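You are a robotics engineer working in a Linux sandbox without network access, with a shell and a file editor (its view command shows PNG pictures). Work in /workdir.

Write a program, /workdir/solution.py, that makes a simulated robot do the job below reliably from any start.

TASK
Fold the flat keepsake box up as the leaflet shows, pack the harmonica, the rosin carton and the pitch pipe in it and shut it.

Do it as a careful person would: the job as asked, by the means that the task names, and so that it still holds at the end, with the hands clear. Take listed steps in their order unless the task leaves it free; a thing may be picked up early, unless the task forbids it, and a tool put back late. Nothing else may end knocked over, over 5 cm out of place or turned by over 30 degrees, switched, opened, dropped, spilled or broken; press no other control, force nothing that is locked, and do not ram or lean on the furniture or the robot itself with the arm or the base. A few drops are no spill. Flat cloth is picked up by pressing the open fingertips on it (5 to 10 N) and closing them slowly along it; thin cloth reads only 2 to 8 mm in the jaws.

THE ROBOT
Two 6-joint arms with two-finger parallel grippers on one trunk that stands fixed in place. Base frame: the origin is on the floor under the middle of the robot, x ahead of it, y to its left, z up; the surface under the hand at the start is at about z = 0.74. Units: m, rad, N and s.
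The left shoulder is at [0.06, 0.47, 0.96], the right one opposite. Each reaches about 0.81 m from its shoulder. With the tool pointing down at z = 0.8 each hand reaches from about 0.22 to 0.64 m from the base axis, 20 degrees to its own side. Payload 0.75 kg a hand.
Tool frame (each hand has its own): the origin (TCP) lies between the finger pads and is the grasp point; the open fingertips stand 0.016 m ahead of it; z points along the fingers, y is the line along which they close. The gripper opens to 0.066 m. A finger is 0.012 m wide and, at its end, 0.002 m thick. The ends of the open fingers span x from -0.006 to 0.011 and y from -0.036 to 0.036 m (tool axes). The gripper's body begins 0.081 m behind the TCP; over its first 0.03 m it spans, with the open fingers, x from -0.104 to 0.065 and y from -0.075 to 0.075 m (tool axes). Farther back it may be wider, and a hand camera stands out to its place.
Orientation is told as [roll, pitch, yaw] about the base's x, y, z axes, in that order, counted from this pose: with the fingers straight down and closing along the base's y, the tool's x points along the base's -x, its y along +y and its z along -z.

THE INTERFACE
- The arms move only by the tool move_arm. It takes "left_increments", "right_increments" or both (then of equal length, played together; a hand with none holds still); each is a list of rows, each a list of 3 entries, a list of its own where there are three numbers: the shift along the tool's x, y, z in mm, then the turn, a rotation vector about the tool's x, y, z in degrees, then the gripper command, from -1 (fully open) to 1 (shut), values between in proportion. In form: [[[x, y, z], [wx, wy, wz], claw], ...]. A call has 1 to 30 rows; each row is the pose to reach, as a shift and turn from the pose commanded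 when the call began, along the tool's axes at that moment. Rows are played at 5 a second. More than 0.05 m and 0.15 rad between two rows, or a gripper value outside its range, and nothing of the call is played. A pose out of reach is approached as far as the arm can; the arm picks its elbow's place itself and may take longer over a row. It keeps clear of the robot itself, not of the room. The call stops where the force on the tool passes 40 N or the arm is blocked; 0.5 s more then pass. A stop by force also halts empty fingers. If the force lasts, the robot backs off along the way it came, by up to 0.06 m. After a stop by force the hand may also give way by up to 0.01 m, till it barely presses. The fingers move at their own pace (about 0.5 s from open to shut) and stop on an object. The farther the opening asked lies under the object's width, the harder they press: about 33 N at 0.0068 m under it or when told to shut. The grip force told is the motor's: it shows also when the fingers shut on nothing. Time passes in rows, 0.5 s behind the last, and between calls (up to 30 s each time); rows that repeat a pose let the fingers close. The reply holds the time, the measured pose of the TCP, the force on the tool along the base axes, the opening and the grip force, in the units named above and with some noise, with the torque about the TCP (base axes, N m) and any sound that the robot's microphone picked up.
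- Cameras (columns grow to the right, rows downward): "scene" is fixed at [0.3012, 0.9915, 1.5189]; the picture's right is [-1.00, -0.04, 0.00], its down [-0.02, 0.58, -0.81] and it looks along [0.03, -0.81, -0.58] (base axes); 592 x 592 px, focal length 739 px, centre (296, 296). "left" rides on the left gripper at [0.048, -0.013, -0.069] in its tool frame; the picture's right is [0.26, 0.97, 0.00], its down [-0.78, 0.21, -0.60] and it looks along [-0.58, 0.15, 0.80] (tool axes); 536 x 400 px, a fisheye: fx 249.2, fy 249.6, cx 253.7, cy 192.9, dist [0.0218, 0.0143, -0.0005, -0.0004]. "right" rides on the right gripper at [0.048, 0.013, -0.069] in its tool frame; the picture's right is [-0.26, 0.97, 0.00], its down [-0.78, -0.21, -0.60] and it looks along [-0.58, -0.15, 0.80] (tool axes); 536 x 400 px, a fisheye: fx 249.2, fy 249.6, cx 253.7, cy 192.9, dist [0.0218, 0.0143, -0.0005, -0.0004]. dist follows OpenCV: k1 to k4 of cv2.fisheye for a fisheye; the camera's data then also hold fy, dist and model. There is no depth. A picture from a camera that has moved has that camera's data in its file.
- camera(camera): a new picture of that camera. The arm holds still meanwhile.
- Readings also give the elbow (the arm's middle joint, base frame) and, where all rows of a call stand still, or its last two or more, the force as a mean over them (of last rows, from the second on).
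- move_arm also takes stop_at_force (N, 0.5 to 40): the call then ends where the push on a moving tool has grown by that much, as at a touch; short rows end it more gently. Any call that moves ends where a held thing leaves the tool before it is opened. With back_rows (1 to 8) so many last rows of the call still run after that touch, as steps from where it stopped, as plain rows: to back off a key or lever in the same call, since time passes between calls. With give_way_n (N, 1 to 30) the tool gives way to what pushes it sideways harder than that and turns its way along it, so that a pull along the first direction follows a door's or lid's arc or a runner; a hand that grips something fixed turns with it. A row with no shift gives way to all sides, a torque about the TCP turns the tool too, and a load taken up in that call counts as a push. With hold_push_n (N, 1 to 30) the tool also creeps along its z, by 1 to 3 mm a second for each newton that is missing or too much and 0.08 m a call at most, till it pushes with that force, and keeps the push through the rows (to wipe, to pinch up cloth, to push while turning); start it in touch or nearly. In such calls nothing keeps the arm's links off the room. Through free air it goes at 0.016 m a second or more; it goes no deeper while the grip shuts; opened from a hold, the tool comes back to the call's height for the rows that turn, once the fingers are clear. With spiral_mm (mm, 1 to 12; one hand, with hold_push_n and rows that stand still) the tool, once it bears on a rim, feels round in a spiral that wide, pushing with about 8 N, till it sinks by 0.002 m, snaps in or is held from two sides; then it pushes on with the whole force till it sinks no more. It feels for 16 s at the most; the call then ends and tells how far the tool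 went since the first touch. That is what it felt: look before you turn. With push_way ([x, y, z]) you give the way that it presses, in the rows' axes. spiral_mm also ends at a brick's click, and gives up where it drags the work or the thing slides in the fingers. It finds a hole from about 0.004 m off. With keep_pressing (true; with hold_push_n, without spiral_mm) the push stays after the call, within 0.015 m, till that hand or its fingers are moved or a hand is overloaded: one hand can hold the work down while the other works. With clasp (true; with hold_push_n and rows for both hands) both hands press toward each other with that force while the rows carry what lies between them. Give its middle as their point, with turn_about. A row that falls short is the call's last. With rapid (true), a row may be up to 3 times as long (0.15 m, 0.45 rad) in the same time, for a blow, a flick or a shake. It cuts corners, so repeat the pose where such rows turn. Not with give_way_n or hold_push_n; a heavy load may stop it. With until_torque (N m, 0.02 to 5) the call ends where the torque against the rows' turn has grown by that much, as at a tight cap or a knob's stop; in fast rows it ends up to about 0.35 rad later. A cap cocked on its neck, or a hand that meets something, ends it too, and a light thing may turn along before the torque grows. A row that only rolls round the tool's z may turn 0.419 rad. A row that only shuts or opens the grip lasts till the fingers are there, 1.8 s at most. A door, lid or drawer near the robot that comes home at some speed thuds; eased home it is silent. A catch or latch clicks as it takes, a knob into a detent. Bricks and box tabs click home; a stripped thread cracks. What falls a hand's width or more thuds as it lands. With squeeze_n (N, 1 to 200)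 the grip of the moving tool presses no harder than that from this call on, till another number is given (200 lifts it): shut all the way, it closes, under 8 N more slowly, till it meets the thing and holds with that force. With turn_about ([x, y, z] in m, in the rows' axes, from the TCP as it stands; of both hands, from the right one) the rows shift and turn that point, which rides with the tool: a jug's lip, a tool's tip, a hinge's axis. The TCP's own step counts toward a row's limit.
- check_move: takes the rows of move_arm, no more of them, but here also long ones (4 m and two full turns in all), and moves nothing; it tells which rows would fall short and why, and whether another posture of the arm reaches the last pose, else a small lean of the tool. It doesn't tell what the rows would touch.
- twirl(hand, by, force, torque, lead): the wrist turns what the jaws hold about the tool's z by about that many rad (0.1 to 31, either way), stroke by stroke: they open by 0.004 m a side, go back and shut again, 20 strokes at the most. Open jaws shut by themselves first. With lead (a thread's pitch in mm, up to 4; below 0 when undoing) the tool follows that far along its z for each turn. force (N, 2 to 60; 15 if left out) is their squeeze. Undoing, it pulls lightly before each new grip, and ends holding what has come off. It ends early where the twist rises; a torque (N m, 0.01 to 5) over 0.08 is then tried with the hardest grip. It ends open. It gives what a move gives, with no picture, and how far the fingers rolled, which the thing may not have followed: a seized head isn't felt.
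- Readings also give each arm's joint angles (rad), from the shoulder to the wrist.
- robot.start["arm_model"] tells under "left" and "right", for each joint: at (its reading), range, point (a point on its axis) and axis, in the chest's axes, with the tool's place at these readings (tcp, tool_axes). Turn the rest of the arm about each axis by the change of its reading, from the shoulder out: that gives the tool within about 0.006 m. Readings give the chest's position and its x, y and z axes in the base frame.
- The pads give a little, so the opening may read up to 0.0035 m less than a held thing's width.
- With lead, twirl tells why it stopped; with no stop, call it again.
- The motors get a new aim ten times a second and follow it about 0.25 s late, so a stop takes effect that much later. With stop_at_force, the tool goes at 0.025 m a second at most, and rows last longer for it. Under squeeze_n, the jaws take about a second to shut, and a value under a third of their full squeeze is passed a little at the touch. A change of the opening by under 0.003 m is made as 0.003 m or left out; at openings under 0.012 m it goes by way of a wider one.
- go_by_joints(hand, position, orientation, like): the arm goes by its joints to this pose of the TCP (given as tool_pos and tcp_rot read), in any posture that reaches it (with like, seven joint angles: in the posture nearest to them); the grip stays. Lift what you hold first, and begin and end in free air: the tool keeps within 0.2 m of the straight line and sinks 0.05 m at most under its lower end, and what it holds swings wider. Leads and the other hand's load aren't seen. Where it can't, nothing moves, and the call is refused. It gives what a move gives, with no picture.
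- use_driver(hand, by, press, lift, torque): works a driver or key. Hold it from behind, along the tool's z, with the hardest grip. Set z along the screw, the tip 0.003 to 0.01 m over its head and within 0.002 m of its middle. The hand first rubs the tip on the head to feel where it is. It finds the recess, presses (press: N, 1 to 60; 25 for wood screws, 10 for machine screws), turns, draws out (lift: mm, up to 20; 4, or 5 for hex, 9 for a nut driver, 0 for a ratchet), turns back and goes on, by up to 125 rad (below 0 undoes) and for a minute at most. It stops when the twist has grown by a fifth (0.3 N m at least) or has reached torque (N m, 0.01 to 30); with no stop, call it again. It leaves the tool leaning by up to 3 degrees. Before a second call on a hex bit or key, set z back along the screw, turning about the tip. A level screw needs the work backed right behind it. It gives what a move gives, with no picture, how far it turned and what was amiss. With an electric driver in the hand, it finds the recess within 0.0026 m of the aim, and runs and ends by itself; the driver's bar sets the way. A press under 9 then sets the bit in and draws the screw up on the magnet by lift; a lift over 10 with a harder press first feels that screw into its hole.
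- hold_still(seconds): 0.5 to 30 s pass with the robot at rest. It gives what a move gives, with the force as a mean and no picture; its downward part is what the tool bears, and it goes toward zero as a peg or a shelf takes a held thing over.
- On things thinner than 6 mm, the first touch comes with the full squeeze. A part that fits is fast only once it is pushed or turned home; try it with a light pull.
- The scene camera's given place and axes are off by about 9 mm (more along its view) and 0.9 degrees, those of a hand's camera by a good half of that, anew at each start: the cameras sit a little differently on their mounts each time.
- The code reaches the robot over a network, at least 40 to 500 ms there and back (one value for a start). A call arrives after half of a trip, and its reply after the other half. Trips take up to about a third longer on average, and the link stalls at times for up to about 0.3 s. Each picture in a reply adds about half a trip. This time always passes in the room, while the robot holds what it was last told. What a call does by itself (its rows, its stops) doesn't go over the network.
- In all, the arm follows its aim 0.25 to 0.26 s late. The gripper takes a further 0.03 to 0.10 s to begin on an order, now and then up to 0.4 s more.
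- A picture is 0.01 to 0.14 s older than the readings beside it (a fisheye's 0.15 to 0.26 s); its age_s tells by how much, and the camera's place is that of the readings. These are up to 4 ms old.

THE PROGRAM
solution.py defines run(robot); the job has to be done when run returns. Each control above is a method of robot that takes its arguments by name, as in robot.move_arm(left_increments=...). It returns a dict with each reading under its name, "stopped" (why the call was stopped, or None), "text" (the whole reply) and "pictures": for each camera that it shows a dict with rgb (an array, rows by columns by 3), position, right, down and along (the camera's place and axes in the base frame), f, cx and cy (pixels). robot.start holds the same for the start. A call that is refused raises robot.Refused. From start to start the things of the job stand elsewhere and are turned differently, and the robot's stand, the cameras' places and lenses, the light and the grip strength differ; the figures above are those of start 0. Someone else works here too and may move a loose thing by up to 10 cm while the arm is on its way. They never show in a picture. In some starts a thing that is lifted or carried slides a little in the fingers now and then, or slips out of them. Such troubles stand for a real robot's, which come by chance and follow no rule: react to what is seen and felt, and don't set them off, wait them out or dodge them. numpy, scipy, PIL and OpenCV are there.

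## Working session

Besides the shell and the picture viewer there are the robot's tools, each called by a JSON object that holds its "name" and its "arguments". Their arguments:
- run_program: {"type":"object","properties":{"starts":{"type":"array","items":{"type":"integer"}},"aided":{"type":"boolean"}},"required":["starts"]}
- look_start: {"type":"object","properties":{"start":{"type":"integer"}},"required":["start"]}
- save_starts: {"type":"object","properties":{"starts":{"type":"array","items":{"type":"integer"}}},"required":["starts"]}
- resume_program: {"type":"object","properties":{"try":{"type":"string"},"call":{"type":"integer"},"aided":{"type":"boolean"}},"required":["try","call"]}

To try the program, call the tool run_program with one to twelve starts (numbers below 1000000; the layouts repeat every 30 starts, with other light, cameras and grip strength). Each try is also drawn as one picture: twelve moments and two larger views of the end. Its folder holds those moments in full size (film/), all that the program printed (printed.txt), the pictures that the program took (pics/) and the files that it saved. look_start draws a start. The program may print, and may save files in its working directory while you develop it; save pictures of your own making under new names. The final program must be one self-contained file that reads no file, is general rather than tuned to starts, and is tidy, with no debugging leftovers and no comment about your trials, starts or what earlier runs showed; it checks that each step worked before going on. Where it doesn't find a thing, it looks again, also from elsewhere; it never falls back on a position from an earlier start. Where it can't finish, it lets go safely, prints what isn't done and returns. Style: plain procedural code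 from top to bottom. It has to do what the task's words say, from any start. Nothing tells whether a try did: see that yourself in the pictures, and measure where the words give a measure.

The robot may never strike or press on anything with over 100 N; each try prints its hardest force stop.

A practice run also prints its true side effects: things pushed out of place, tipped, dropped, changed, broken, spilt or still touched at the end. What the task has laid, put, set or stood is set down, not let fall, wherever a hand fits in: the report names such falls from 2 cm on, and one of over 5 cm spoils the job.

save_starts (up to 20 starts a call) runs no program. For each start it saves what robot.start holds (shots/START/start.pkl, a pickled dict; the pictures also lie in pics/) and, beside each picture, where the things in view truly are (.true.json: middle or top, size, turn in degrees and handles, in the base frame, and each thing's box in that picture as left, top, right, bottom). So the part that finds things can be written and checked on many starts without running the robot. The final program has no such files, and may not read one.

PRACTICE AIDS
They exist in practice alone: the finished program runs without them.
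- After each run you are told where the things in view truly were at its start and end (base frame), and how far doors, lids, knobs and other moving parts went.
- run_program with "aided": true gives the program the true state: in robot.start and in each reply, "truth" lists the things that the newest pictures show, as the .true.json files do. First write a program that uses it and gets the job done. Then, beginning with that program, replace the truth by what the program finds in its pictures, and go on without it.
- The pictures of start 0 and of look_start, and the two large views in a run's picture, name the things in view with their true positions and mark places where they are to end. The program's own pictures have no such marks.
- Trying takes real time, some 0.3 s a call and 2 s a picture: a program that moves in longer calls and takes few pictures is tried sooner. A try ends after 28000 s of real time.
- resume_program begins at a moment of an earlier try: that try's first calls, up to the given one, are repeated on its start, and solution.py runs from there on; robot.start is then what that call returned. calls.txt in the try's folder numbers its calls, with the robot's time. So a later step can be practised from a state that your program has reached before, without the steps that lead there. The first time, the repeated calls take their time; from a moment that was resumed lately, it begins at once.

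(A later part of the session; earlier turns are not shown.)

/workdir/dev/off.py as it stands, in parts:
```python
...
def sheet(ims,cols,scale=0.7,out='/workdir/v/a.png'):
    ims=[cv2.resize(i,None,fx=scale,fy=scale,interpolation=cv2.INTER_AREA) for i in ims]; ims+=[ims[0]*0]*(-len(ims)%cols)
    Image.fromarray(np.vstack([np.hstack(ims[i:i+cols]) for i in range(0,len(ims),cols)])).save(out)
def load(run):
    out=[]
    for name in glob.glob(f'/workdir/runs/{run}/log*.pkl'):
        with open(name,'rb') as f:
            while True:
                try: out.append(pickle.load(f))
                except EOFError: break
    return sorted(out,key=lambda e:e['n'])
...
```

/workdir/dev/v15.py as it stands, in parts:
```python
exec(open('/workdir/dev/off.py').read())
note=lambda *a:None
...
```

```bash
cd /workdir && cat src/5move.py src/8shut.py; grep -n "" runs/087_start180/notes.txt | tail -45 | cut -c1-220
```

```text
# ---------------------------------------------------------------- moving and holding the box

SPOTS = {       # where the box has to lie for the arms to reach what a step needs
    'far side': (0.35, -0.17, 0), 'near side': (0.405, -0.24, 0), 'ears': (0.375, -0.26, 0),
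    'inner wall': (0.375, -0.26, 0), 'front wall': (0.331, -0.16, 0), 'flap': (0.385, -0.1, 0),
    'near wing': (0.385, -0.1, 0), 'far wing': (0.385, -0.1, -20), 'lid': (0.338, -0.11, 0),
    'shut': (0.363, -0.037, 17)}


def first_reachable(hand, ways, what):
    """The first of several ways, each a list of poses, that the hand can follow."""
    for way in ways:
        if reachable(hand, [pose[:2] for pose in way]):
            return way
    raise RuntimeError(f'the {hand} hand cannot reach {what}')


def carried_along(spot, place, closing):
    """Poses of a hand that stays at one place on the box while the box goes to a spot."""
    change = spot - BOX['pose']
    count = int(max(norm(change[:2]) / 0.012, abs(change[2]) / 3, 2)) + 1
    poses = [BOX['pose'] + change * share for share in np.linspace(0, 1, count + 1)]
    return [(np.r_[pose[:2], TABLE] + rot(UP, pose[2]) @ place, down(rot(UP, pose[2]) @ closing)) for pose in poses]


def pin(hand, point, R, newtons):
    """Hold the box down with the shut fingertips."""
    arm = ARM[hand]
    over(hand, point + 0.04 * UP, R, 0)
    arrive(hand, point + 0.012 * UP)
    go(hand, point + 0.001 * UP, step=0.004)
    press(hand, 12)
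    arm['press'], rows = 16, [arm['aim'] + (0, ZERO, TIP)] * 2
    for _ in range(5):
        if bear(hand, rows, newtons):
            break


def withdraw(*hands):
    for hand in hands:
        lift(hand, 0.02)
        park(hand, box_top() + 0.035)


def drag_ways(hand, spot, rows):
    """Ways for one hand's fingertips to stay on the flat box while it goes to a spot, the most upright first."""
    across = unit(np.cross(UP, ARM[hand]['shoulder'] - at(0, rows[0], 0)))
    return [[(point, rot(across, lean) @ down(sign * across)) for point, _ in carried_along(spot, [u, v, CARD], EY)]
            for lean in (0, 20, 35) for v in rows for u in (0, 0.06, -0.06) for sign in (-1, 1)]


def drag(spot):
    """Slide the flat box under the fingertips; it takes both hands to turn it."""
    ways = {}
    if abs(spot[2] - BOX['pose'][2]) > 2:
        ways = {'left': way for way in drag_ways('left', spot, (0.18,))[::-1] if reachable('left', way)}
    if not ways:
        spot = np.r_[spot[:2], BOX['pose'][2]]
    rows = (-0.2, -0.12) if ways else (-0.06, -0.12, -0.2)
    ways['right'] = first_reachable('right', drag_ways('right', spot, rows), 'the flat box')
    withdraw('right')
    for hand, way in ways.items():
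        pin(hand, *way[0], 16)
    note('drag', list(ways), [(force(h), ARM[h]['press']) for h in ways])
    play({hand: [row(point, R, 0, 5.5 * unit(way[-1][0] - way[0][0] + 1e-6) - ARM[hand]['press'] * UP)
                 for point, R in way]
          for hand, way in ways.items()})
    note('   dragged', [(force(h), (where(h) - ways[h][-1][0]) * 1000) for h in ways])
    withdraw(*ways)
    BOX['pose'] = spot


def dip(hand, point, R, opening, height):
    """Come down from that height over a point, the fingers round a panel; False if they landed on it."""
    over(hand, point + (height + 0.012) * UP, R, opening)
    arrive(hand, point + height * UP)
    return go(hand, point, step=0.008) and where(hand)[2] < point[2] + 0.006


def shift(spot):
    """Slide the box by a raised side, lifted a little so that the table does not hold it back."""
    hand = 'right'
    u = 0.093 + 0.03 * cos(BOX['folds']['far side'])
    way = first_reachable(hand, [carried_along(spot, [side * u, v, 0.032], -EX) for side in SIDES
                                 for v in (-0.01, -0.03, -0.05) if BOX['folds'][SIDES[side] + ' side'] > 70], 'the box')
    if dip(hand, *way[0], 0.045, 0.028) and stay(hand, 0, 5, squeeze_n=24) and 0.001 < width(hand) < 0.008:
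        go(hand, way[0][0] + 0.007 * UP, step=0.004)
        arrive(hand, way[-1][0] + 0.007 * UP, way[-1][1], step=0.012)
        go(hand, way[-1][0] + 0.002 * UP, step=0.004)
        BOX['pose'] = spot
    note('shift w %.1f' % (width(hand) * 1000), BOX['pose'] is spot)
    stay(hand, max(width(hand), 0.03), 3)
    lift(hand, 0.05)


def bring_box(step, slack=0.012, farther=0):
    """Move the box to the spot for a step, unless it lies within that slack of it."""
    spot = SPOTS[step] + farther * EX
    for _ in range(6):
        off = BOX['pose'] - spot
        if norm(off[:2]) < slack and abs(off[2]) < slack * 300:
            return
        if where('left')[1] < 0.25:
            withdraw('left')
        if BOX['folds']['far side'] > 70:
            shift(spot)
        else:
            drag(spot)
        look_over('right')
        slack += 0.001
    raise RuntimeError('the box could not be moved into place')


# ---------------------------------------------------------------- the lid

LID_STATES = {      # likely angles of back wall, lid and wings
    'flat': (0, 0, 58), 'started': (20, 2, 58), 'raised': (37, 13, 58), 'entered': (91, 61, 88), 'shut': (90, 89, 88)}


def on_lid(u, swing, along, off):
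    """A point along the lid from its hinge and off its outer face, the lid swung up that far from flat."""
    v, z = 0.051 * heading(180 - min(swing, 90)) + along * heading(180 - swing) + off * heading(270 - swing)
    return at(u, v - 0.0965, z + CARD / 2)


def lid_swing():
    return BOX['folds']['back wall'] + BOX['folds']['lid']


def lid_guesses(states):
    return [{'back wall': wall, 'lid': lid, 'flap': 84, 'far wing': wings, 'near wing': wings}
            for wall, lid, wings in map(LID_STATES.get, states)]


def look_at_lid(hand, *states):
    """Measure how the lid stands, which is thought to be near one of these states."""
    doubts = {'back wall': 10, 'lid': 10, 'flap': 5, 'far wing': 4, 'near wing': 4}
    look(hand, [(-0.12, -0.05), (0.12, 0.02)], (0, -0.07), doubts, 0.36, lid_guesses(states))


def start_lid():
    """Lift the lid by a wing, so that it rests high enough for a hand to get under it."""
    hand = 'right'
    for turn in range(4):
        if lid_swing() > 15:
            return
        bring_box('lid')
        withdraw('right')
        U = box_axes()[0]
        pin('left', at(0.01, 0.003, CARD), rot(U, -25) @ down(U), 22)
        u = 0.087 + 0.028 * cos(BOX['folds']['far wing'])
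        way = [(on_lid(u, swing, 0.065, -0.02), rot(U, -0.35 * swing) @ down(-U), None)
               for swing in np.r_[np.linspace(max(lid_swing(), 0), 94 + 4 * turn, 19), np.linspace(94, 55, 7)]]
        over(hand, way[0][0] + 0.05 * UP, way[0][1], 0.035)
        arrive(hand, way[0][0], step=0.012)
        stay(hand, 0, 4, squeeze_n=20)
        note('wing w %.1f' % (width(hand) * 1000))
        if width(hand) > 0.001:
            play({hand: path(hand, way)})
            BOX['folds'].update({'back wall': 18, 'lid': 2})
        stay(hand, 0.03, 3)
        go(hand, where(hand) + true_pose(hand)[1] @ [0, 0, -0.03] + 0.02 * UP)
        withdraw('right', 'left')
        look_at_lid(hand, 'flat', 'started', 'raised')
    raise RuntimeError('the lid does not stay off the table')


def pushing(swing, along=0.14, off=0.004, u=0, twist=0, opening=0):
    """A pose of the right hand with one fingertip on the lid's outer face."""
    U, V = box_axes()
    R = rot(UP * sin(swing) - V * cos(swing), -twist) @ rot(U, np.clip(160 - swing, 15, min(70, 36 + swing))) @ down(U)
    return on_lid(u, swing, along, off) - R[:, 1] * opening / 2, R, opening


def push_lid_up(u):
    """With the left hand on the front wall, push back wall and lid up until the lid leans over the box."""
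    hand, swing, U = 'right', lid_swing(), box_axes()[0]
    withdraw('right')
    for v in (0.0885, 0.0845, 0.0925, 0.087):
        pin('left', at(0, v, 0.058), rot(U, -45) @ down(U), 18)
        note('   pin', ARM['left']['press'], force('left'), inbox('left'))
        if where('left')[2] > TABLE + 0.053:
            break
        lift('left', 0.06)
    else:
        raise RuntimeError('the left hand finds no hold on the front wall')
    travel(hand, *pushing(swing, 0.22, 0.04, u), clear=box_top() + 0.05)
    arrive(hand, *pushing(swing, off=0.03, u=u))
    for swings in np.array_split(np.linspace(swing, 121, 33), 3):
        play({hand: path(hand, [pushing(each, u=u) for each in swings])}, True)
    note('   push', swings[-1], lidst())


def let_lid_back(u):
    """Follow the lid as it springs back, and take the right hand from under it."""
    play({'right': path('right', [pushing(swing, u=u) for swing in range(120, 24, -4)] + [pushing(28, 0.22, 0.02, u)])})
    BOX['folds'].update(lid_guesses(['raised'])[0])
    park('right', box_top() + 0.05)


def stand_lid():
    start_lid()
    bring_box('shut', 0.007)
    push_lid_up(0)
    let_lid_back(0)
    lift('left', 0.04)
    look_at_lid('left', 'started', 'raised')


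def together(left, right, squeeze=ZERO):
    """Move both hands through their poses in step, pushing toward each other with that force."""
    rows = dict(left=path('left', left, push=-squeeze), right=path('right', right, push=squeeze))
    count = max(map(len, rows.values()))
    play({hand: [own[((k + 1) * len(own) - 1) // count] for k in range(count)] for hand, own in rows.items()}, True)
    note('   both', lidst(), *[(true_pose(k)[0] - ARM[k]['aim'][0]) * 1000 for k in HANDS])


def enter_wings():
    """Press both wings in and bring the lid down between the hands till they are inside the box."""
    U, V = box_axes()
    slant = U * cos(54) + V * sin(54)

    def far(swing, u):
        return on_lid(u, swing, 0.135, -0.023), rot(np.cross(UP, slant), 54) @ down(np.cross(slant, UP)), 0

    def near(swing, u, off=0.004):      # one finger on the lid, the other round its edge on the wing
        return pushing(swing, off=off, u=0.06 - u, twist=25, opening=OPEN)

    def pressing(swings, u=0.077):
        u = NOW.get('sabotage', u)
        together([far(swing, u) for swing in swings], [near(swing, u) for swing in swings], 5 * U)

    push_lid_up(-0.057)
    play({'right': path('right', [pushing(121, u=-0.057, opening=OPEN), near(121, 0.117)])}, True)
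    note('   near ready', lidst())
    lift('left', 0.02)
    point, R, _ = far(121, 0.12)
    go('left', point + 0.07 * V + 0.005 * U, R)
    go('left', point, free=True)
    together([far(121, 0.105)], [near(121, 0.105)])
    biases = {hand: ARM[hand]['bias'] for hand in HANDS}
    pressing([121], 0.09)
    pressing([121])
    for swing in range(128, 153, 8):
        pressing([swing - 4, swing])
        landed = any(true_pose(hand)[0][2] > ARM[hand]['aim'][0][2] + 0.012 for hand in HANDS)
        if landed:      # a wing stands on a side
            swing = 121
            pressing([swing])
            break
    NOW.pop('sabotage', None)
    for hand in HANDS:
        ARM[hand]['bias'] = biases[hand]
    together([far(swing, 0.105)], [near(swing, 0.105)])
    together([far(swing, 0.125)], [near(swing, 0.117) if landed else near(swing, 0.105, 0.04)])
    go('left', where('left') + 0.08 * V + 0.03 * UP)
    if landed:
        go('right', *pushing(121, u=-0.057, opening=OPEN))
        let_lid_back(-0.057)
    else:
        BOX['folds'].update(lid_guesses(['entered'])[0])
        park('right', 0.24)


def tuck_flap():
    """Lower the lid, push the flap in behind the front wall, and press the lid home."""
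    U, swing = box_axes()[0], min(lid_swing(), 160)
    R = rot(U, -56) @ down(U)
    over('left', at(0, 0.17, 0.09), rot(U, -30) @ down(U), 0)
    arrive('left', at(0, 0.135, 0.08), R)
    over('right', *pushing(swing, off=0.03))
    stay('right', free=True)
    together([(at(0, 0.118, 0.073), R, 0)], [pushing(each) for each in np.linspace(swing + 2, 163.5, 4)])
    go('left', at(0, 0.079, 0.073), step=0.008)
    note('   tucked', lidst())
    play({'right': path('right', [pushing(each) for each in (165, 167, 169, 171)])})
    go('left', at(0, 0.13, 0.08))
    note('   away', lidst())
    play({'right': path('right', [pushing(each) for each in (173, 175, 177, 179, 180)])})
    press('right', 10)
    note('   home', lidst(), where('right'), force('right'))
    BOX['folds'].update({'lid': 85})
    withdraw('right', 'left')


def shut():
    for _ in range(5):
        if lid_swing() < 140:
            bring_box('shut', 0.007)
            if lid_swing() < 90:        # the things may have slid since they were packed
                pack()
            enter_wings()
            look_at_lid('left', 'raised', 'entered')
        else:
            tuck_flap()
            look('right', [(-0.16, 0), (0.16, 0)], (0, 0), {'lid': 8, 'flap': 8}, 0.22,
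                 lid_guesses(['raised', 'entered', 'shut']))
            if lid_swing() > 175:
                return
    raise RuntimeError('the lid does not stay shut')
168:  File "solution.py", line 1609, in pack
169:    carry(name, at(*place, CARD), box_axes()[0])
170:    ~~~~~^^^^^^^^^^^^^^^^^^^^^^^^^^^^^^^^^^^^^^^
171:  File "solution.py", line 1536, in carry
172:    draw_nearer(name)
173:    ~~~~~~~~~~~^^^^^^
174:  File "solution.py", line 1503, in draw_nearer
175:    R = rest_on(name, [[(top + distance * toward, rot(sideways, lean) @ down(sign * sideways))
176:                        for distance in (0, 0.13)]
177:                       for lean in range(24, 49, 6) for sign in (-1, 1)])
178:  File "solution.py", line 1490, in rest_on
179:    top, R = first_reachable(hand, [[(way[0][0] + 0.015 * UP, way[0][1])] + way for way in ways], f'the {name}')[1]
180:             ~~~~~~~~~~~~~~~^^^^^^^^^^^^^^^^^^^^^^^^^^^^^^^^^^^^^^^^^^^^^^^^^^^^^^^^^^^^^^^^^^^^^^^^^^^^^^^^^^^^
181:  File "solution.py", line 1026, in first_reachable
182:    raise RuntimeError(f'the {hand} hand cannot reach {what}')
183:RuntimeError: the left hand cannot reach the harmonica
184:
185:[1123 2036s 1939s]    guesses [(65035, np.float64(0.77), [35, 9, 84, 60, 58]), (65048, np.float64(0.76), [34, 11, 84, 60, 58])]
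186:[1123 2036s 1939s] look 0.76 [ 0.365 -0.034 16.042] [-0.245 -1.979 -0.958] backW=34~2.8/34 lid=11~4.4/9 flap=84~1.6/86 farWg=60~1.5/62 nearWg=58~3.5/57
187:[1126 2042s 1943s] hover harmonica 0.54337573 [ 0.685 -0.009  0.74 ] [0.403, 0.229, 0.754]
188:[1141 2067s 1962s] survey harmonica 0.45120043 [0.699 0.07  0.74 ]
189:[1145 2076s 1968s] hover harmonica 0.5447884 [ 0.685 -0.012  0.74 ] [0.403, 0.229, 0.754]
190:[1148 2080s 1972s] hover harmonica 0.5451681 [ 0.685 -0.009  0.74 ] [0.403, 0.229, 0.754]
191:[1148 2080s 1972s] pack harmonica 0.315 -0.065 -0.264
192:Traceback (most recent call last):
193:  File "solution.py", line 1846, in attempt
194:    step()
195:    ~~~~^^
196:  File "solution.py", line 1609, in pack
197:    carry(name, at(*place, CARD), box_axes()[0])
198:    ~~~~~^^^^^^^^^^^^^^^^^^^^^^^^^^^^^^^^^^^^^^^
199:  File "solution.py", line 1536, in carry
200:    draw_nearer(name)
201:    ~~~~~~~~~~~^^^^^^
202:  File "solution.py", line 1503, in draw_nearer
203:    R = rest_on(name, [[(top + distance * toward, rot(sideways, lean) @ down(sign * sideways))
204:                        for distance in (0, 0.13)]
205:                       for lean in range(24, 49, 6) for sign in (-1, 1)])
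206:  File "solution.py", line 1490, in rest_on
207:    top, R = first_reachable(hand, [[(way[0][0] + 0.015 * UP, way[0][1])] + way for way in ways], f'the {name}')[1]
208:             ~~~~~~~~~~~~~~~^^^^^^^^^^^^^^^^^^^^^^^^^^^^^^^^^^^^^^^^^^^^^^^^^^^^^^^^^^^^^^^^^^^^^^^^^^^^^^^^^^^^
209:  File "solution.py", line 1026, in first_reachable
210:    raise RuntimeError(f'the {hand} hand cannot reach {what}')
211:RuntimeError: the left hand cannot reach the harmonica
212:
```

```bash
cd /workdir && cat > dev/q180.py <<'E'
exec(open('/workdir/dev/off.py').read())
L=[e for e in load('087_start180') if e['tag']=='pack']
print([(e['n'],e['hand']) for e in L])
ims=[]
for e in L[:9]:
    im=cv2.imdecode(e['picture']['rgb'],1).copy(); cv2.putText(im,str(e['n']),(5,15),0,0.55,(0,255,0),2); ims.append(im)
sheet(ims,3,0.9)
for e in L[:9]:
    t=e['truth'].get('harmonica'); print(e['n'], t)
E
python3 dev/q180.py
```

```text
[(1029, 'left'), (1033, 'left'), (1043, 'left'), (1046, 'left'), (1049, 'left'), (1052, 'left'), (1055, 'left'), (1058, 'left'), (1061, 'left'), (1064, 'left'), (1068, 'left'), (1071, 'left'), (1082, 'left'), (1085, 'left'), (1088, 'left'), (1091, 'left'), (1094, 'left'), (1097, 'left'), (1100, 'left'), (1103, 'left'), (1106, 'left'), (1109, 'left'), (1120, 'left'), (1123, 'left'), (1126, 'left'), (1129, 'left'), (1132, 'left'), (1135, 'left'), (1138, 'left'), (1141, 'left'), (1145, 'left'), (1148, 'left')]
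1029 {'name': 'harmonica', 'centre': [0.399, 0.234, 0.749], 'size': [0.1, 0.027, 0.018], 'yaw': -105.0, 'tilt': 0, 'foot_top_z': [0.74, 0.758]}
1033 {'name': 'harmonica', 'centre': [0.399, 0.234, 0.749], 'size': [0.1, 0.027, 0.018], 'yaw': -105.0, 'tilt': 0, 'foot_top_z': [0.74, 0.758]}
1043 {'name': 'harmonica', 'centre': [0.403, 0.229, 0.754], 'size': [0.1, 0.027, 0.018], 'yaw': -90.0, 'tilt': 63, 'foot_top_z': [0.738, 0.77]}
1046 {'name': 'harmonica', 'centre': [0.403, 0.229, 0.754], 'size': [0.1, 0.027, 0.018], 'yaw': -90.0, 'tilt': 63, 'foot_top_z': [0.738, 0.77]}
1049 {'name': 'harmonica', 'centre': [0.403, 0.229, 0.754], 'size': [0.1, 0.027, 0.018], 'yaw': -90.0, 'tilt': 63, 'foot_top_z': [0.738, 0.77]}
1052 {'name': 'harmonica', 'centre': [0.403, 0.229, 0.754], 'size': [0.1, 0.027, 0.018], 'yaw': -90.0, 'tilt': 63, 'foot_top_z': [0.738, 0.77]}
1055 {'name': 'harmonica', 'centre': [0.403, 0.229, 0.754], 'size': [0.1, 0.027, 0.018], 'yaw': -90.0, 'tilt': 63, 'foot_top_z': [0.738, 0.77]}
1058 {'name': 'harmonica', 'centre': [0.403, 0.229, 0.754], 'size': [0.1, 0.027, 0.018], 'yaw': -90.0, 'tilt': 63, 'foot_top_z': [0.738, 0.77]}
1061 {'name': 'harmonica', 'centre': [0.403, 0.229, 0.754], 'size': [0.1, 0.027, 0.018], 'yaw': -90.0, 'tilt': 63, 'foot_top_z': [0.738, 0.77]}
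```

View /workdir/v/a.png

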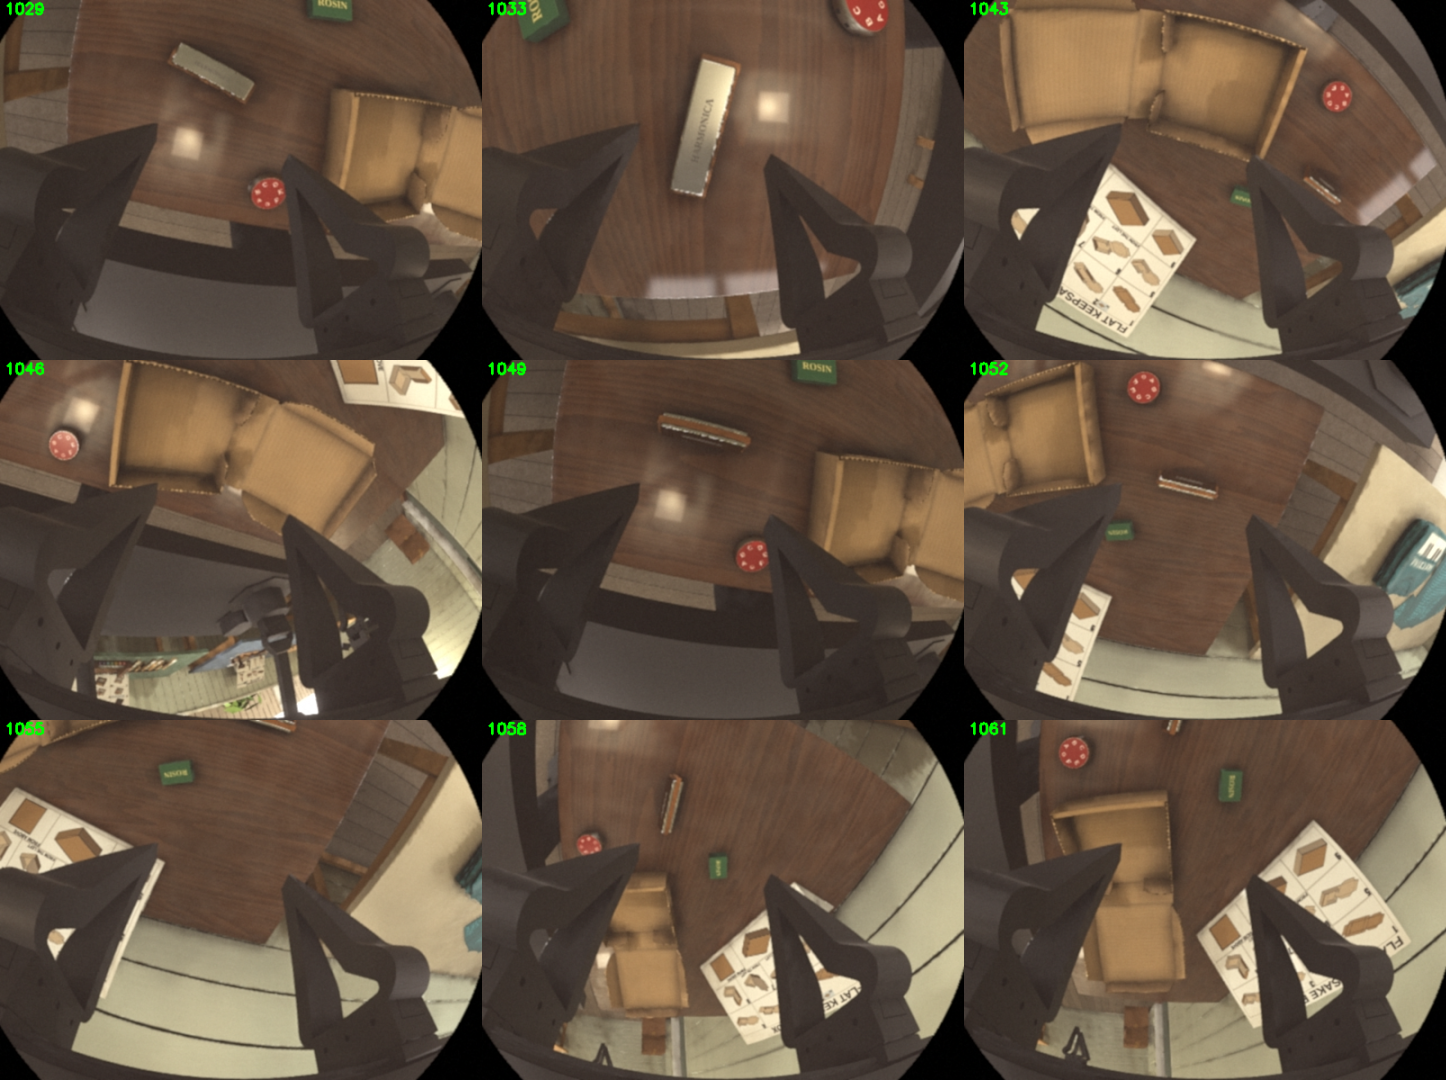

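```bash
cd /workdir && grep -l "grip " runs/*/notes.txt | wc -l; grep -h "carried" runs/*/notes.txt | wc -l; grep "carried" runs/*/notes.txt | grep False | cut -c1-150; cat dev/mk.sh; ls dev
```

```text
76
241
runs/075_start51/notes.txt:[1192 2133s 3533s] carried harmonica False w 0.0
runs/078_start56/notes.txt:[1188 2082s 4038s] carried pitch pipe False w 17.8
runs/078_start58/notes.txt:[1631 2983s 5607s] carried harmonica False w 0.0
runs/081_start32/notes.txt:[1185 2415s 2651s] carried rosin carton False w 44.5
runs/081_start76/notes.txt:[1026 1930s 2151s] carried rosin carton False w 0.0
runs/083_start116/notes.txt:[1193 2418s 2254s] carried rosin carton False w 11.8
runs/083_start119/notes.txt:[108 169s 163s] carried rosin carton False w 15.8
runs/083_start119/notes.txt:[1193 2212s 2046s] carried pitch pipe False w 25.2
runs/087_start180/notes.txt:[1038 1871s 1814s] carried harmonica False w 0.0
#!/bin/bash
cd /workdir; cat src/[1-9]*.py dev/tail.py dev/$1.py > solution.py; python3 -m pyflakes solution.py 2>/dev/null | head; python3 -m py_compile solution.py
avg.npy
calib.py
calres.pkl
chain.py
clean11.py
dry.py
dry2.py
e1.py
e10.py
e11.py
e12.py
e13.py
e14.py
e15.py
e16.py
e17.py
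e18.py
e19.py
e2.py
e20.py
e21.py
e3.py
e4.py
e5.py
e6.py
e7.py
e8.py
e9.py
ed.py
edge.py
fake.py
final.py
finger.py
kin.py
layouts.py
lib0.py
lib1.py
lib2.py
mk.sh
mont.py
moved.py
odd.py
off.py
outline.py
plot.py
prim.py
q180.py
rect.py
scan.py
show.sh
slips.py
src_bak1
src_bak10
src_bak11
src_bak2
src_bak3
src_bak4
src_bak5
src_bak6
src_bak7
src_bak8
src_bak9
tail.py
unused.py
v1.py
v10.py
v11.py
v12.py
v13.py
v14.py
v15.py
v2.py
v3.py
v4.py
v5.py
v6.py
v7.py
v8.py
v9.py
verify.py
x1.py
x10.py
x11.py
x2.py
x3.py
x4.py
x5.py
x6.py
x7.py
x8.py
x9.py
```

```bash
cd /workdir && cat src/2see.py src/3cal.py
```

```text
# ---------------------------------------------------------------- the box as hinged panels

SIDES = {1: 'far', -1: 'near'}
ENDS = {1: 'front', -1: 'back'}


def mirrored(half):
    return half + [(-u, v) for u, v in half[::-1]]


def list_panels():
    """Each panel's parent, a point on its hinge, the way out from the hinge, and its flat outline."""
    panels = {
        'floor': (None, (0, 0), (0, 1), mirrored([(0.0915, -0.0965), (0.0915, 0.0967)])),
        'front wall': ('floor', (0, 0.0967), (0, 1), mirrored([(0.093, 0.0967), (0.093, 0.1477)])),
        'wall top': ('front wall', (0, 0.1477), (0, 1), mirrored([(0.0895, 0.1477), (0.0895, 0.1544)])),
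        'inner wall': ('wall top', (0, 0.1544), (0, 1), mirrored(
            [(0.0895, 0.1544), (0.0864, 0.2036), (0.0676, 0.2036), (0.0676, 0.2076), (0.034, 0.2076),
             (0.034, 0.2036)])),
        'back wall': ('floor', (0, -0.0965), (0, -1), mirrored([(0.093, -0.0965), (0.093, -0.1475)])),
        'lid': ('back wall', (0, -0.1475), (0, -1), mirrored([(0.087, -0.1475), (0.087, -0.33)])),
        'flap': ('lid', (0, -0.33), (0, -1), mirrored([(0.08, -0.33), (0.0695, -0.372)]))}
    wall = np.array([(0.0915, -0.0932), (0.143, -0.0932), (0.143, 0.0932), (0.0915, 0.0932)])
    ear = np.array([(0.0945, 0.0932), (0.141, 0.0932), (0.141, 0.135), (0.132, 0.1525), (0.0945, 0.1525)])
    wing = np.array([(0.087, -0.154), (0.108, -0.165), (0.12, -0.18), (0.1295, -0.2), (0.1295, -0.307),
                     (0.087, -0.3225)])
    for su, side in SIDES.items():
        panels[side + ' side'] = ('floor', (su * 0.0915, 0), (su, 0), wall * [su, 1])
        panels[side + ' wing'] = ('lid', (su * 0.087, 0), (su, 0), wing * [su, 1])
        for sv, end in ENDS.items():
            panels[f'{side} {end} ear'] = (side + ' side', (0, sv * 0.0932), (0, sv), ear * [su, sv])
    return panels


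def list_rim():
    """Points round all panels: panel number, flat place, direction of the edge, distance from a corner."""
    rim = []
    for number, (_, _, _, outline) in enumerate(PANELS.values()):
        corners = np.c_[outline, np.full(len(outline), CARD / 2)]
        for a, b in zip(corners, np.roll(corners, -1, 0)):
            length = norm(b - a)
            for share in np.linspace(0, 1, int(length / 0.005) + 2)[:-1]:
                rim.append((number, a + (b - a) * share, unit(b - a), length * min(share, 1 - share)))
    return [np.array(column) for column in zip(*rim)]


PANELS = list_panels()
RIM_PANEL, RIM_PLACE, RIM_ALONG, RIM_FROM_CORNER = list_rim()


def placed(pose, folds, flat, panel):
    """Where points of the flat layout, each on its numbered panel, are on the folded box."""
    frames = {None: (rot(UP, pose[2]), np.r_[pose[:2], TABLE])}
    for name, (parent, hinge, out, _) in PANELS.items():
        R, shift = frames[parent]
        hinge, turn = np.array([*hinge, CARD / 2]), matrix(np.radians(folds[name]) * np.array([out[1], -out[0], 0]))
        frames[name] = R @ turn, shift + R @ (hinge - turn @ hinge)
    turns, shifts = (np.array([frames[name][k] for name in PANELS])[panel] for k in (0, 1))
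    return np.einsum('nij,nj->ni', turns, flat) + shifts


def box_axes():
    return rot(UP, BOX['pose'][2]).T[:2]


def at(u, v, z):
    return np.r_[BOX['pose'][:2], TABLE] + rot(UP, BOX['pose'][2]) @ [u, v, z]


# ---------------------------------------------------------------- pictures

SHADE = 0.205       # nearer than this x the trunk shades or hides the table


def project(view, points):
    x, y, z = np.moveaxis((points - view['eye']) @ view['axes'], -1, 0)
    r = np.hypot(x, y) + 1e-12
    angle = np.arctan2(r, z)
    k, square = view['dist'], angle ** 2
    angle = angle * (1 + square * (k[0] + square * (k[1] + square * (k[2] + square * k[3]))))
    return np.stack([view['cx'] + view['f'] * angle * x / r, view['cy'] + view['fy'] * angle * y / r], -1)


def sample(image, pixels):
    return map_coordinates(image, [pixels[..., 1], pixels[..., 0]], order=1)


def nudged(view, change):
    return dict(view, eye=view['eye'] + change[:3], axes=matrix(change[3:6]) @ view['axes'])


def make_view(hand, picture):
    """A hand's picture with its camera's place and a map of how yellow, as card is, each pixel looks."""
    p, R = true_pose(hand)
    eye, axes = ARM[hand]['mount']
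    rgb = picture['rgb'].astype(np.float32)
    soft = cv2.GaussianBlur(rgb, (0, 0), 1.2) + 8
    return dict(picture, hand=hand, q=ARM[hand]['q'], opening=width(hand), eye=p + R @ eye, axes=R @ axes,
                rgb=cv2.GaussianBlur(rgb, (0, 0), 0.7), yellow=np.log(soft[..., 1] / soft[..., 2]))


def take_view(hand):
    stay(hand)
    return make_view(hand, NOW['robot'].camera(camera=hand)['pictures'][hand])


def mask_fingers(view, margin):
    """Note which pixels of that hand's camera are free of its open fingers."""
    eye, axes = ARM[view['hand']]['mount']
    blade = [(0, 0, 16), (10, 0, 16), (10, 2, 16), (0, 2, 16), (-25, 6, -54), (20, 5, -34), (20, 24, -34),
             (-25, 33, -54), (20, 33, -54), (20, 6, -54)]
    root = [(x, y, z) for x, z in ((20, -28), (28, -33), (31, -42), (28, -52), (22, -80), (-25, -80), (-27, -50))
            for y in (5, 33)]
    rows, columns = np.indices(view['yellow'].shape)
    hidden = (np.hypot(columns - view['cx'], rows - view['cy']) > 272).astype(np.uint8)
    hidden[[0, -1]] = hidden[:, [0, -1]] = 1
    share = np.linspace(0, 1, 7)[:, None, None, None]
    for side in (-1, 1):
        for corners in (blade, root):
            corners = (np.array(corners) / 1000 + EY * OPEN / 2) * [1, side, 1]
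            points = (corners[:, None] * share + corners[None] * (1 - share)).reshape(-1, 3)
            pixels = project(dict(view, eye=eye, axes=axes), points)
            cv2.fillConvexPoly(hidden, cv2.convexHull(pixels.astype(np.int32)), 1)
    ARM[view['hand']]['free'] = 1 - cv2.dilate(hidden, np.ones((2 * margin + 1,) * 2, np.uint8)).astype(np.float32)


def card_votes(view):
    """+1 where a pixel shows card, -1 where it does not, 0 where it cannot tell."""
    arm = ARM[view['hand']]
    table, card = arm['yellows']
    return np.float32(np.clip(((view['yellow'] - table) / (card - table) - 0.45) * 5, -1, 1) * arm['free'])


def table_map(view, image, low, high, cell, height=CARD):
    """An image laid onto the table, rows along x and columns along y."""
    x, y = np.meshgrid(np.arange(low[0], high[0], cell), np.arange(low[1], high[1], cell), indexing='ij')
    pixels = project(view, np.dstack([x, y, np.full(x.shape, TABLE + height)])).astype(np.float32)
    return cv2.remap(image, pixels, None, cv2.INTER_LINEAR)


def paint(shape, faces):
    image = np.zeros(shape, np.uint8)
    for face in faces:
        for number in range(len(PANELS)):
            cv2.fillPoly(image, [np.round(face[RIM_PANEL == number] * 8).astype(np.int32)], 1, shift=3)
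    return image


def silhouette(view, pose, folds):
    faces = [project(view, placed(pose, folds, RIM_PLACE + z * UP, RIM_PANEL)) for z in (-CARD / 2, CARD / 2)]
    image = paint(view['yellow'].shape, faces + [(faces[0] + faces[1]) / 2])
    return cv2.morphologyEx(image, cv2.MORPH_CLOSE, np.ones((3, 3), np.uint8)).astype(np.float32), faces


def search_pose(views, pose, folds, radius, turns):
    """The pose within that radius and those turns whose shadows on the table cover the most card."""
    cell = 0.003
    size = int(2 * radius / cell)
    shifts = np.dstack(np.indices((size, size))) * cell - radius
    scores = -600 * np.linalg.norm(shifts, axis=2) - abs(turns)[:, None, None]
    for view in views:
        rays = placed(pose, folds, RIM_PLACE, RIM_PANEL) - view['eye']
        drop = np.maximum(-rays[:, 2:], 0.04)
        shadow = (view['eye'] + rays * (view['eye'][2] - TABLE - CARD) / drop)[:, :2] - pose[:2]
        shadows = [np.clip(shadow @ rot(UP, turn)[:2, :2].T, -0.5, 0.5) for turn in turns]
        low, high = np.min(shadows, (0, 1)), np.max(shadows, (0, 1))
        corner = pose[:2] + low - radius
        votes = table_map(view, np.maximum(card_votes(view), -0.5), corner, pose[:2] + high + radius, cell)
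        places = corner + np.dstack(np.indices(votes.shape)) * cell
        slant = np.linalg.norm(places - view['eye'][:2], axis=2) / (view['eye'][2] - TABLE)
        votes *= 1.5 * (1 + slant ** 2) ** -1.5 * (places[..., 0] > SHADE)      # each cell by its size in the picture
        for score, outline in zip(scores, shadows):
            template = paint(((high - low) / cell).astype(int), [((outline - low) / cell)[:, ::-1]])
            score += cv2.matchTemplate(votes, template.astype(np.float32), cv2.TM_CCORR)[:size, :size]
    turn, i, j = np.unravel_index(scores.argmax(), scores.shape)
    return pose + np.r_[shifts[i, j], turns[turn]]


def search_fold(views, pose, folds, name, expected, doubt):
    """The angle of one panel at which the box covers the most card."""
    angles = np.arange(max(expected - 3 * doubt, -45 if name.endswith('ear') else 0), min(expected + 3 * doubt, 120), 3)
    scores = -8 * ((angles - expected) / doubt) ** 2
    for view in views:
        votes = card_votes(view)
        scores += [(votes * silhouette(view, pose, dict(folds, **{name: angle}))[0]).sum() for angle in angles]
    return angles[scores.argmax()]


def find_edges(view, pose, folds, window):
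    """The box's outline points, with the nearest step from card to no card and whether there is one."""
    image, (below, above) = silhouette(view, pose, folds)
    along = project(view, placed(pose, folds, RIM_PLACE + 0.001 * RIM_ALONG, RIM_PANEL)) - (below + above) / 2
    out = unit(along[:, ::-1] * [1, -1] + 1e-9)
    out *= np.where(sample(image, above + 5 * out) > sample(image, above - 5 * out), -1, 1)[:, None]
    top_first = ((above - below) * out).sum(1) > 0
    edge = np.where(top_first[:, None], above, below)
    free = ARM[view['hand']]['free']
    keep = (RIM_FROM_CORNER > 0.003) & (sample(image, edge - 1.5 * out) > 0.5)
    keep &= placed(pose, folds, RIM_PLACE, RIM_PANEL)[:, 0] > SHADE
    for distance in (1.7, 5):
        keep &= sample(image, edge + distance * out) < 0.3
    for distance in (-3, 3):
        keep &= sample(free, edge + distance * out) > 0.99
    edge, out = edge[keep], out[keep]
    offsets = np.arange(-window - 4, window + 4.1, 0.5)
    lines = edge[:, None] + offsets[:, None] * out[:, None]
    votes = np.cumsum(sample(card_votes(view), lines), 1)
    step = (2 * votes[:, 8:-8] - votes[:, :-16] - votes[:, 16:]) / 16
    index = (step - 0.3 * abs(offsets[8:-8]) / window).argmax(1)
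    found = step[np.arange(len(step)), index] > 0.52
    rough = edge + offsets[8 + index, None] * out
    offsets = np.arange(-4, 4.1, 0.25)
    lines = rough[:, None] + offsets[:, None] * out[:, None]
    colours = np.dstack([sample(view['rgb'][..., k], lines) for k in range(3)])
    contrast = colours[:, :6].mean(1) - colours[:, -6:].mean(1)
    profile = (colours * contrast[:, None]).sum(2)
    slope = profile[:, :-4] - profile[:, 4:]
    slope = np.maximum(slope - 0.5 * slope.max(1, keepdims=True), 0) + 1e-9
    seen = rough + (slope @ offsets[2:-2] / slope.sum(1))[:, None] * out
    flat = RIM_PLACE[keep] + top_first[keep, None] * UP * CARD / 2
    return dict(flat=flat, panel=RIM_PANEL[keep], seen=seen, out=out, found=found)


def misses(view, pose, folds, edges):
    """By how many pixels each outline point lies off the step found for it."""
    pixels = project(view, placed(pose, folds, edges['flat'], edges['panel']))
    return ((pixels - edges['seen']) * edges['out']).sum(1) * edges['found']


def fit_box(views, pose, folds, doubts, slack=(0.001, 0.004), windows=(10, 6, 3, 3)):
    """Fit the pose and the folds that are in doubt (name: degrees) to the outline in these views."""
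    spread = np.r_[0.02, 0.02, 10, list(doubts.values()), np.tile(np.repeat(slack, 3), len(views))]

    def states(x):
        changed = dict(folds, **{name: folds[name] + change for name, change in zip(doubts, x[3:])})
        return [(nudged(view, own), pose + x[:3], changed)
                for view, own in zip(views, x[3 + len(doubts):].reshape(-1, 6))]

    def residuals(x):
        return np.concatenate([misses(*state, own) for state, own in zip(states(x), edges)])

    x = np.zeros(len(spread))
    for window in windows:
        edges = [find_edges(*state, window) for state in states(x)]
        x, error = adjust(residuals, x, spread, max(window / 4, 1))
    for state, own in zip(states(x), edges):
        own['found'] &= abs(misses(*state, own)) < 2
    found = np.concatenate([own['found'] for own in edges])
    cover = sum((card_votes(state[0]) * silhouette(*state)[0]).sum() for state in states(x))
    return dict(zip(('view', 'pose', 'folds'), states(x)[0]), edges=edges[0], share=found.sum() / (len(found) + 10),
                cover=cover, error=error[:3], doubts=dict(zip(doubts, error[3:])), all=list(zip(states(x), edges)))


def read_box(views, guess, doubts, turn):
    """Find the box near where it was, turned by up to that much, and measure the folds in doubt round a guess."""
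    pose, folds = BOX['pose'], dict(guess)
    held = [name for name in PANELS if folds[name] == 90 or (name.endswith('ear') and folds[name] > 66)]
    bent = [name for name in PANELS if abs(folds[name]) > 2 and name not in held]
    doubts = dict(dict.fromkeys(bent, 2), **doubts)
    for radius, turns in ((0.13, np.arange(-turn, turn + 1, 3)), (0.02, np.arange(-3, 3.1, 1.5))):
        pose = search_pose(views, pose, folds, radius, turns)
        for name, doubt in doubts.items():
            if doubt >= 8:
                folds[name] = search_fold(views, pose, folds, name, guess[name], doubt)
    return fit_box(views, pose, folds, {name: min(doubt, 10) for name, doubt in doubts.items()})


# ---------------------------------------------------------------- calibration on the flat blank

FLAT = dict.fromkeys(PANELS, 0.0)


def find_blank(view, guess, radius, turns):
    """Fit the flat blank to a view whose camera is only roughly known."""
    pose = search_pose([view], guess, FLAT, radius, turns)
    return fit_box([view], pose, FLAT, {}, (0.01, 0.06), (24, 16, 10, 6, 3, 3))


def guess_yellows(view, low, high):
    """A first idea of how yellow table and card are, from a part of the table that shows both."""
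    seen = table_map(view, ARM[view['hand']]['free'], low, high, 0.004) > 0.99
    ARM[view['hand']]['yellows'] = np.percentile(table_map(view, view['yellow'], low, high, 0.004)[seen], [12, 85])


def learn_yellows(fit):
    view = fit['view']
    image = silhouette(view, fit['pose'], FLAT)[0]
    free = ARM[view['hand']]['free'] > 0
    around = cv2.dilate(image, np.ones((31, 31))) > cv2.dilate(image, np.ones((7, 7)))
    ARM[view['hand']]['yellows'] = [np.median(view['yellow'][free & part]) for part in (around, image > 0)]


def point_camera(hand, eye, target, across, signs=(1, -1), clear=0.12):
    """Bring the camera as near to that place as the arm allows, the picture's long side along across."""
    arm, other = ARM[hand], HANDS[hand == 'left']
    if where(other)[1] * (1 if other == 'left' else -1) < 0.25:
        park(other, max(clear, 0.2))
    home = np.array([0.35, 0.25 if hand == 'left' else -0.3, eye[2]])
    for share in np.linspace(0, 1, 15):
        place, options = eye + (home - eye) * share, []
        for sign in signs:
            R = down(sign * across)
            gaze, wanted = R @ unit(np.array([-0.2, 0, 1])), unit(target - place)
            R = matrix(np.cross(gaze, wanted) / np.sinc(np.arccos(min(gaze @ wanted, 1)) / np.pi)) @ R
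            point = place + R @ (TIP - arm['mount'][0])
            q = posture(hand, point - R @ TIP, R)
            if reachable(hand, [(point, R)]) and q[2] > 0.55:
                options.append((abs(q - arm['q']).max(), point, R))
        if options:
            return travel(hand, *min(options, key=lambda option: option[0])[1:], OPEN, clear=clear)
    raise RuntimeError(f'the {hand} camera cannot be pointed at {np.round(target, 2)}')


def finger_edges(opening):
    """Points on the fingers' outline in tool axes, each with a point farther along it and one inside."""
    tip, heel = np.array([[9.84, 0, 16], [0.07, 0, 16]]) / 1000
    edges = [(heel, np.array([-18, 4.97, -34]) / 1000, np.linspace(0.06, 0.8, 12)),
             (tip + 0.00189 * EY, np.array([15.9, 14.88, -14]) / 1000, np.linspace(0.1, 0.9, 12))]
    if opening > 0.06:
        edges.append((tip, heel, np.linspace(0.2, 0.8, 5)))
    points = np.array([[a + (b - a) * share, a + (b - a) * (share + 0.01), [0.002, 0.004, 0]]
                       for a, b, shares in edges for share in shares]) + [-0.0013, opening / 2, 0]
    return np.vstack([points, points * [1, -1, 1]]).transpose(1, 0, 2)


def fit_mount(hand, views):
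    """Find how the camera really sits on the gripper, from the dark fingers seen against the card."""
    eye, axes = ARM[hand]['mount']
    cameras = [dict(view, eye=eye, axes=axes, light=view['rgb'][..., :2].sum(2)) for view in views]
    outlines = [finger_edges(view['opening']) for view in views]

    def measure(camera, outline, window):
        edge, ahead, inside = project(camera, outline)
        out = unit((ahead - edge)[:, ::-1] * [1, -1])
        out *= np.sign(((edge - inside) * out).sum(1))[:, None]
        offsets = np.arange(-window - 1, window + 1.01, 0.25)
        light = sample(camera['light'], edge[:, None] + offsets[:, None] * out[:, None])
        rise = light[:, 8:] - light[:, :-8]
        weight = np.maximum(rise - 0.5 * rise.max(1, keepdims=True), 0) + 1e-9
        return edge + (weight @ offsets[4:-4] / weight.sum(1))[:, None] * out, out, rise.max(1) > 40

    def residuals(x):
        return np.concatenate([((project(nudged(camera, x), outline[0]) - seen) * out).sum(1)[found]
                               for camera, outline, (seen, out, found) in zip(cameras, outlines, marks)])

    best = (-1, None)
    for shift in np.vstack([ZERO, np.eye(3), -np.eye(3), [-1, 0, 1.5]]):
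        x = np.r_[0.007 * shift, ZERO]
        for window in (20, 10, 4, 3):
            marks = [measure(nudged(camera, x), outline, window) for camera, outline in zip(cameras, outlines)]
            x = adjust(residuals, x, np.repeat([0.02, 0.012], 3), max(window / 5, 0.5), 4)[0]
        best = max(best, ((abs(residuals(x)) < 0.6).sum(), x), key=lambda entry: entry[0])
    camera = nudged(cameras[0], best[1])
    ARM[hand]['mount'] = camera['eye'], camera['axes']
    return best[0] / sum(outline.shape[1] for outline in outlines)


def fit_arms(fits):
    """Find both arms' joint offsets and places, and the blank's pose; False if the views disagree."""
    pose = np.median([fit['pose'] for fit in fits], 0)

    def camera(fit, x):
        hand = fit['view']['hand']
        x = x[3:18] if hand == 'left' else x[18:]
        p, R, _ = forward(hand, fit['view']['q'] + x[:6])
        eye, axes = ARM[hand]['mount']
        turn = matrix(x[12:])
        return dict(fit['view'], eye=p + x[6:9] + R @ (x[9:12] + turn @ eye), axes=R @ turn @ axes)

    def residuals(x):
        return np.concatenate([misses(camera(fit, x), pose + x[:3], FLAT, fit['edges'])[fit['edges']['found']]
                               for fit in fits])

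    spread = np.r_[0.03, 0.03, 5, np.tile(np.repeat([0.03, 0.03, 0.004, 0.0015, 0.01], 3), 2)]
    x = np.zeros(33)
    for scale in (30, 8, 2, 1):
        x = adjust(residuals, x, spread, scale)[0]
    misfits = [np.median(abs(misses(camera(fit, x), pose + x[:3], FLAT, fit['edges'])[fit['edges']['found']]))
               for fit in fits]
    note('fit arms', np.round(misfits, 1), x[3:] * 1000)
    if sorted(misfits)[-3] > 1.8 or abs(x[[9, 10, 11, 24, 25, 26]]).max() > 0.016:
        return False
    BOX.update(pose=pose + x[:3], folds=dict(FLAT))
    for hand, own in zip(HANDS, (x[3:18], x[18:])):
        arm = ARM[hand]
        eye, axes = arm['mount']
        arm.update(offsets=own[:6], base=own[6:9], mount=(own[9:12] + matrix(own[12:]) @ eye, matrix(own[12:]) @ axes))
        p, R, _ = forward(hand, arm['wanted'] + arm['offsets'])
        arm['aim'] = p + arm['base'], R
    return True


def first_sight():
    """Find the flat blank roughly, from where the right hand stands or else from elsewhere."""
    view = take_view('right')
    mask_fingers(view, 14)
    guess_yellows(view, (0.2, -0.55), (0.55, 0.2))
    for x, y in ((0.36, -0.2), (0.4, -0.05), (0.36, -0.35), (0.45, -0.2), (0.3, -0.1)):
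        for _ in range(2):
            fit = find_blank(view, np.array([0.37, -0.13, 0]), 0.26, np.arange(-60, 61, 4))
            learn_yellows(fit)
        if fit['share'] > 0.7:
            return fit['pose']
        park('left')
        point_camera('right', np.array([x - 0.05, y, TABLE + 0.38]), np.array([x, y, TABLE]), EY)
        view = take_view('right')
        guess_yellows(view, (0.2, -0.55), (0.55, 0.2))
    raise RuntimeError('the flat box was not found')


TOURS = dict(       # the point (u, v) looked at, the eye's offset from it and height, and its turn
    right=[(0, -0.05, -0.05, 0, 0.33, 0), (0.1, 0.1, -0.12, 0.06, 0.22, -40), (0, 0.15, 0, 0.14, 0.2, -90),
           (-0.08, 0.1, 0.1, 0.04, 0.2, -100), (-0.03, -0.25, 0.08, -0.05, 0.2, -70), (0, -0.28, -0.04, -0.12, 0.2, 0),
           (0.05, -0.12, -0.1, 0.03, 0.19, 80), (0, 0.12, 0.02, 0.1, 0.22, 95), (0, 0.1, 0, 0.02, 0.2, 45),
           (0, -0.05, 0, 0.04, 0.3, 0)],
    left=[(0, 0.08, -0.03, 0.08, 0.32, 0), (0.1, 0.13, -0.12, 0.08, 0.2, -40), (0, 0.15, 0, 0.13, 0.19, -90),
          (-0.08, 0.13, 0.08, 0.08, 0.2, -100), (0, 0.16, -0.04, 0.02, 0.2, -60), (0, 0.15, -0.06, 0.15, 0.2, 0),
          (0.03, 0.15, -0.03, 0.12, 0.19, 80), (-0.04, 0.15, 0.03, 0.04, 0.22, 95), (0, 0.1, 0, 0.1, 0.27, 40)])


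def survey_blank(hand, tour):
    """Views of the blank from many postures of one arm."""
    toward = 1 if hand == 'left' else -1
    fits = []
    for u, v, du, dv, height, turn in tour:
        point_camera(hand, at(u + du, v + toward * dv, height), at(u, v, 0), rot(UP, toward * turn) @ EY, (1,), 0.09)
        view = take_view(hand)
        if not fits:
            guess_yellows(view, BOX['pose'][:2] - 0.25, BOX['pose'][:2] + 0.25)
            learn_yellows(find_blank(view, BOX['pose'], 0.13, np.arange(-30, 31, 3)))
        fit = find_blank(view, BOX['pose'], 0.13, np.arange(-30, 31, 3))
        if fit['share'] > 0.65:
            fits.append(fit)
            BOX['pose'] = fit['pose']
    return fits


def find_mount(hand):
    """Hold the fingers over the blank at several openings, and fit the camera's mount to them."""
    sign, middle = (1, 0.12) if hand == 'left' else (-1, -0.1)
    for v in (middle, middle - 0.05, middle + 0.05):
        point_camera(hand, at(0, v, 0.15), at(0, v - sign * 0.02, 0), sign * box_axes()[0], (1,))
        views = []
        for opening in (OPEN, 0.05, 0.033):
            stay(hand, opening, 3)
            views.append(take_view(hand))
        if fit_mount(hand, views) > 0.7:
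            break
    mask_fingers(views[0], 4)


def calibrate():
    """Measure cameras and joints against the flat blank, since the motors' readings are degrees off."""
    BOX.update(pose=first_sight(), folds=dict(FLAT))
    for turn in range(3):       # the views disagree if the blank is moved between them
        fits = []
        for hand, other in (HANDS[::-1], HANDS):
            park(other)
            if turn == 0:
                find_mount(hand)
            own = survey_blank(hand, TOURS[hand])
            if len(own) < 6:
                own += survey_blank(hand, [(u, v, du, dv + 0.03, height + 0.08, spin + 15)
                                           for u, v, du, dv, height, spin in TOURS[hand]])
            if len(own) < 4:
                raise RuntimeError(f'the {hand} camera does not see the flat box well enough')
            fits += own
        if fit_arms(fits):
            for arm in ARM.values():        # raised panels lie in shade and look less yellow than the flat blank
                arm['yellows'] = np.interp([0, 0.7], [0, 1], arm['yellows'])
            return
    raise RuntimeError('the cameras could not be calibrated')
```

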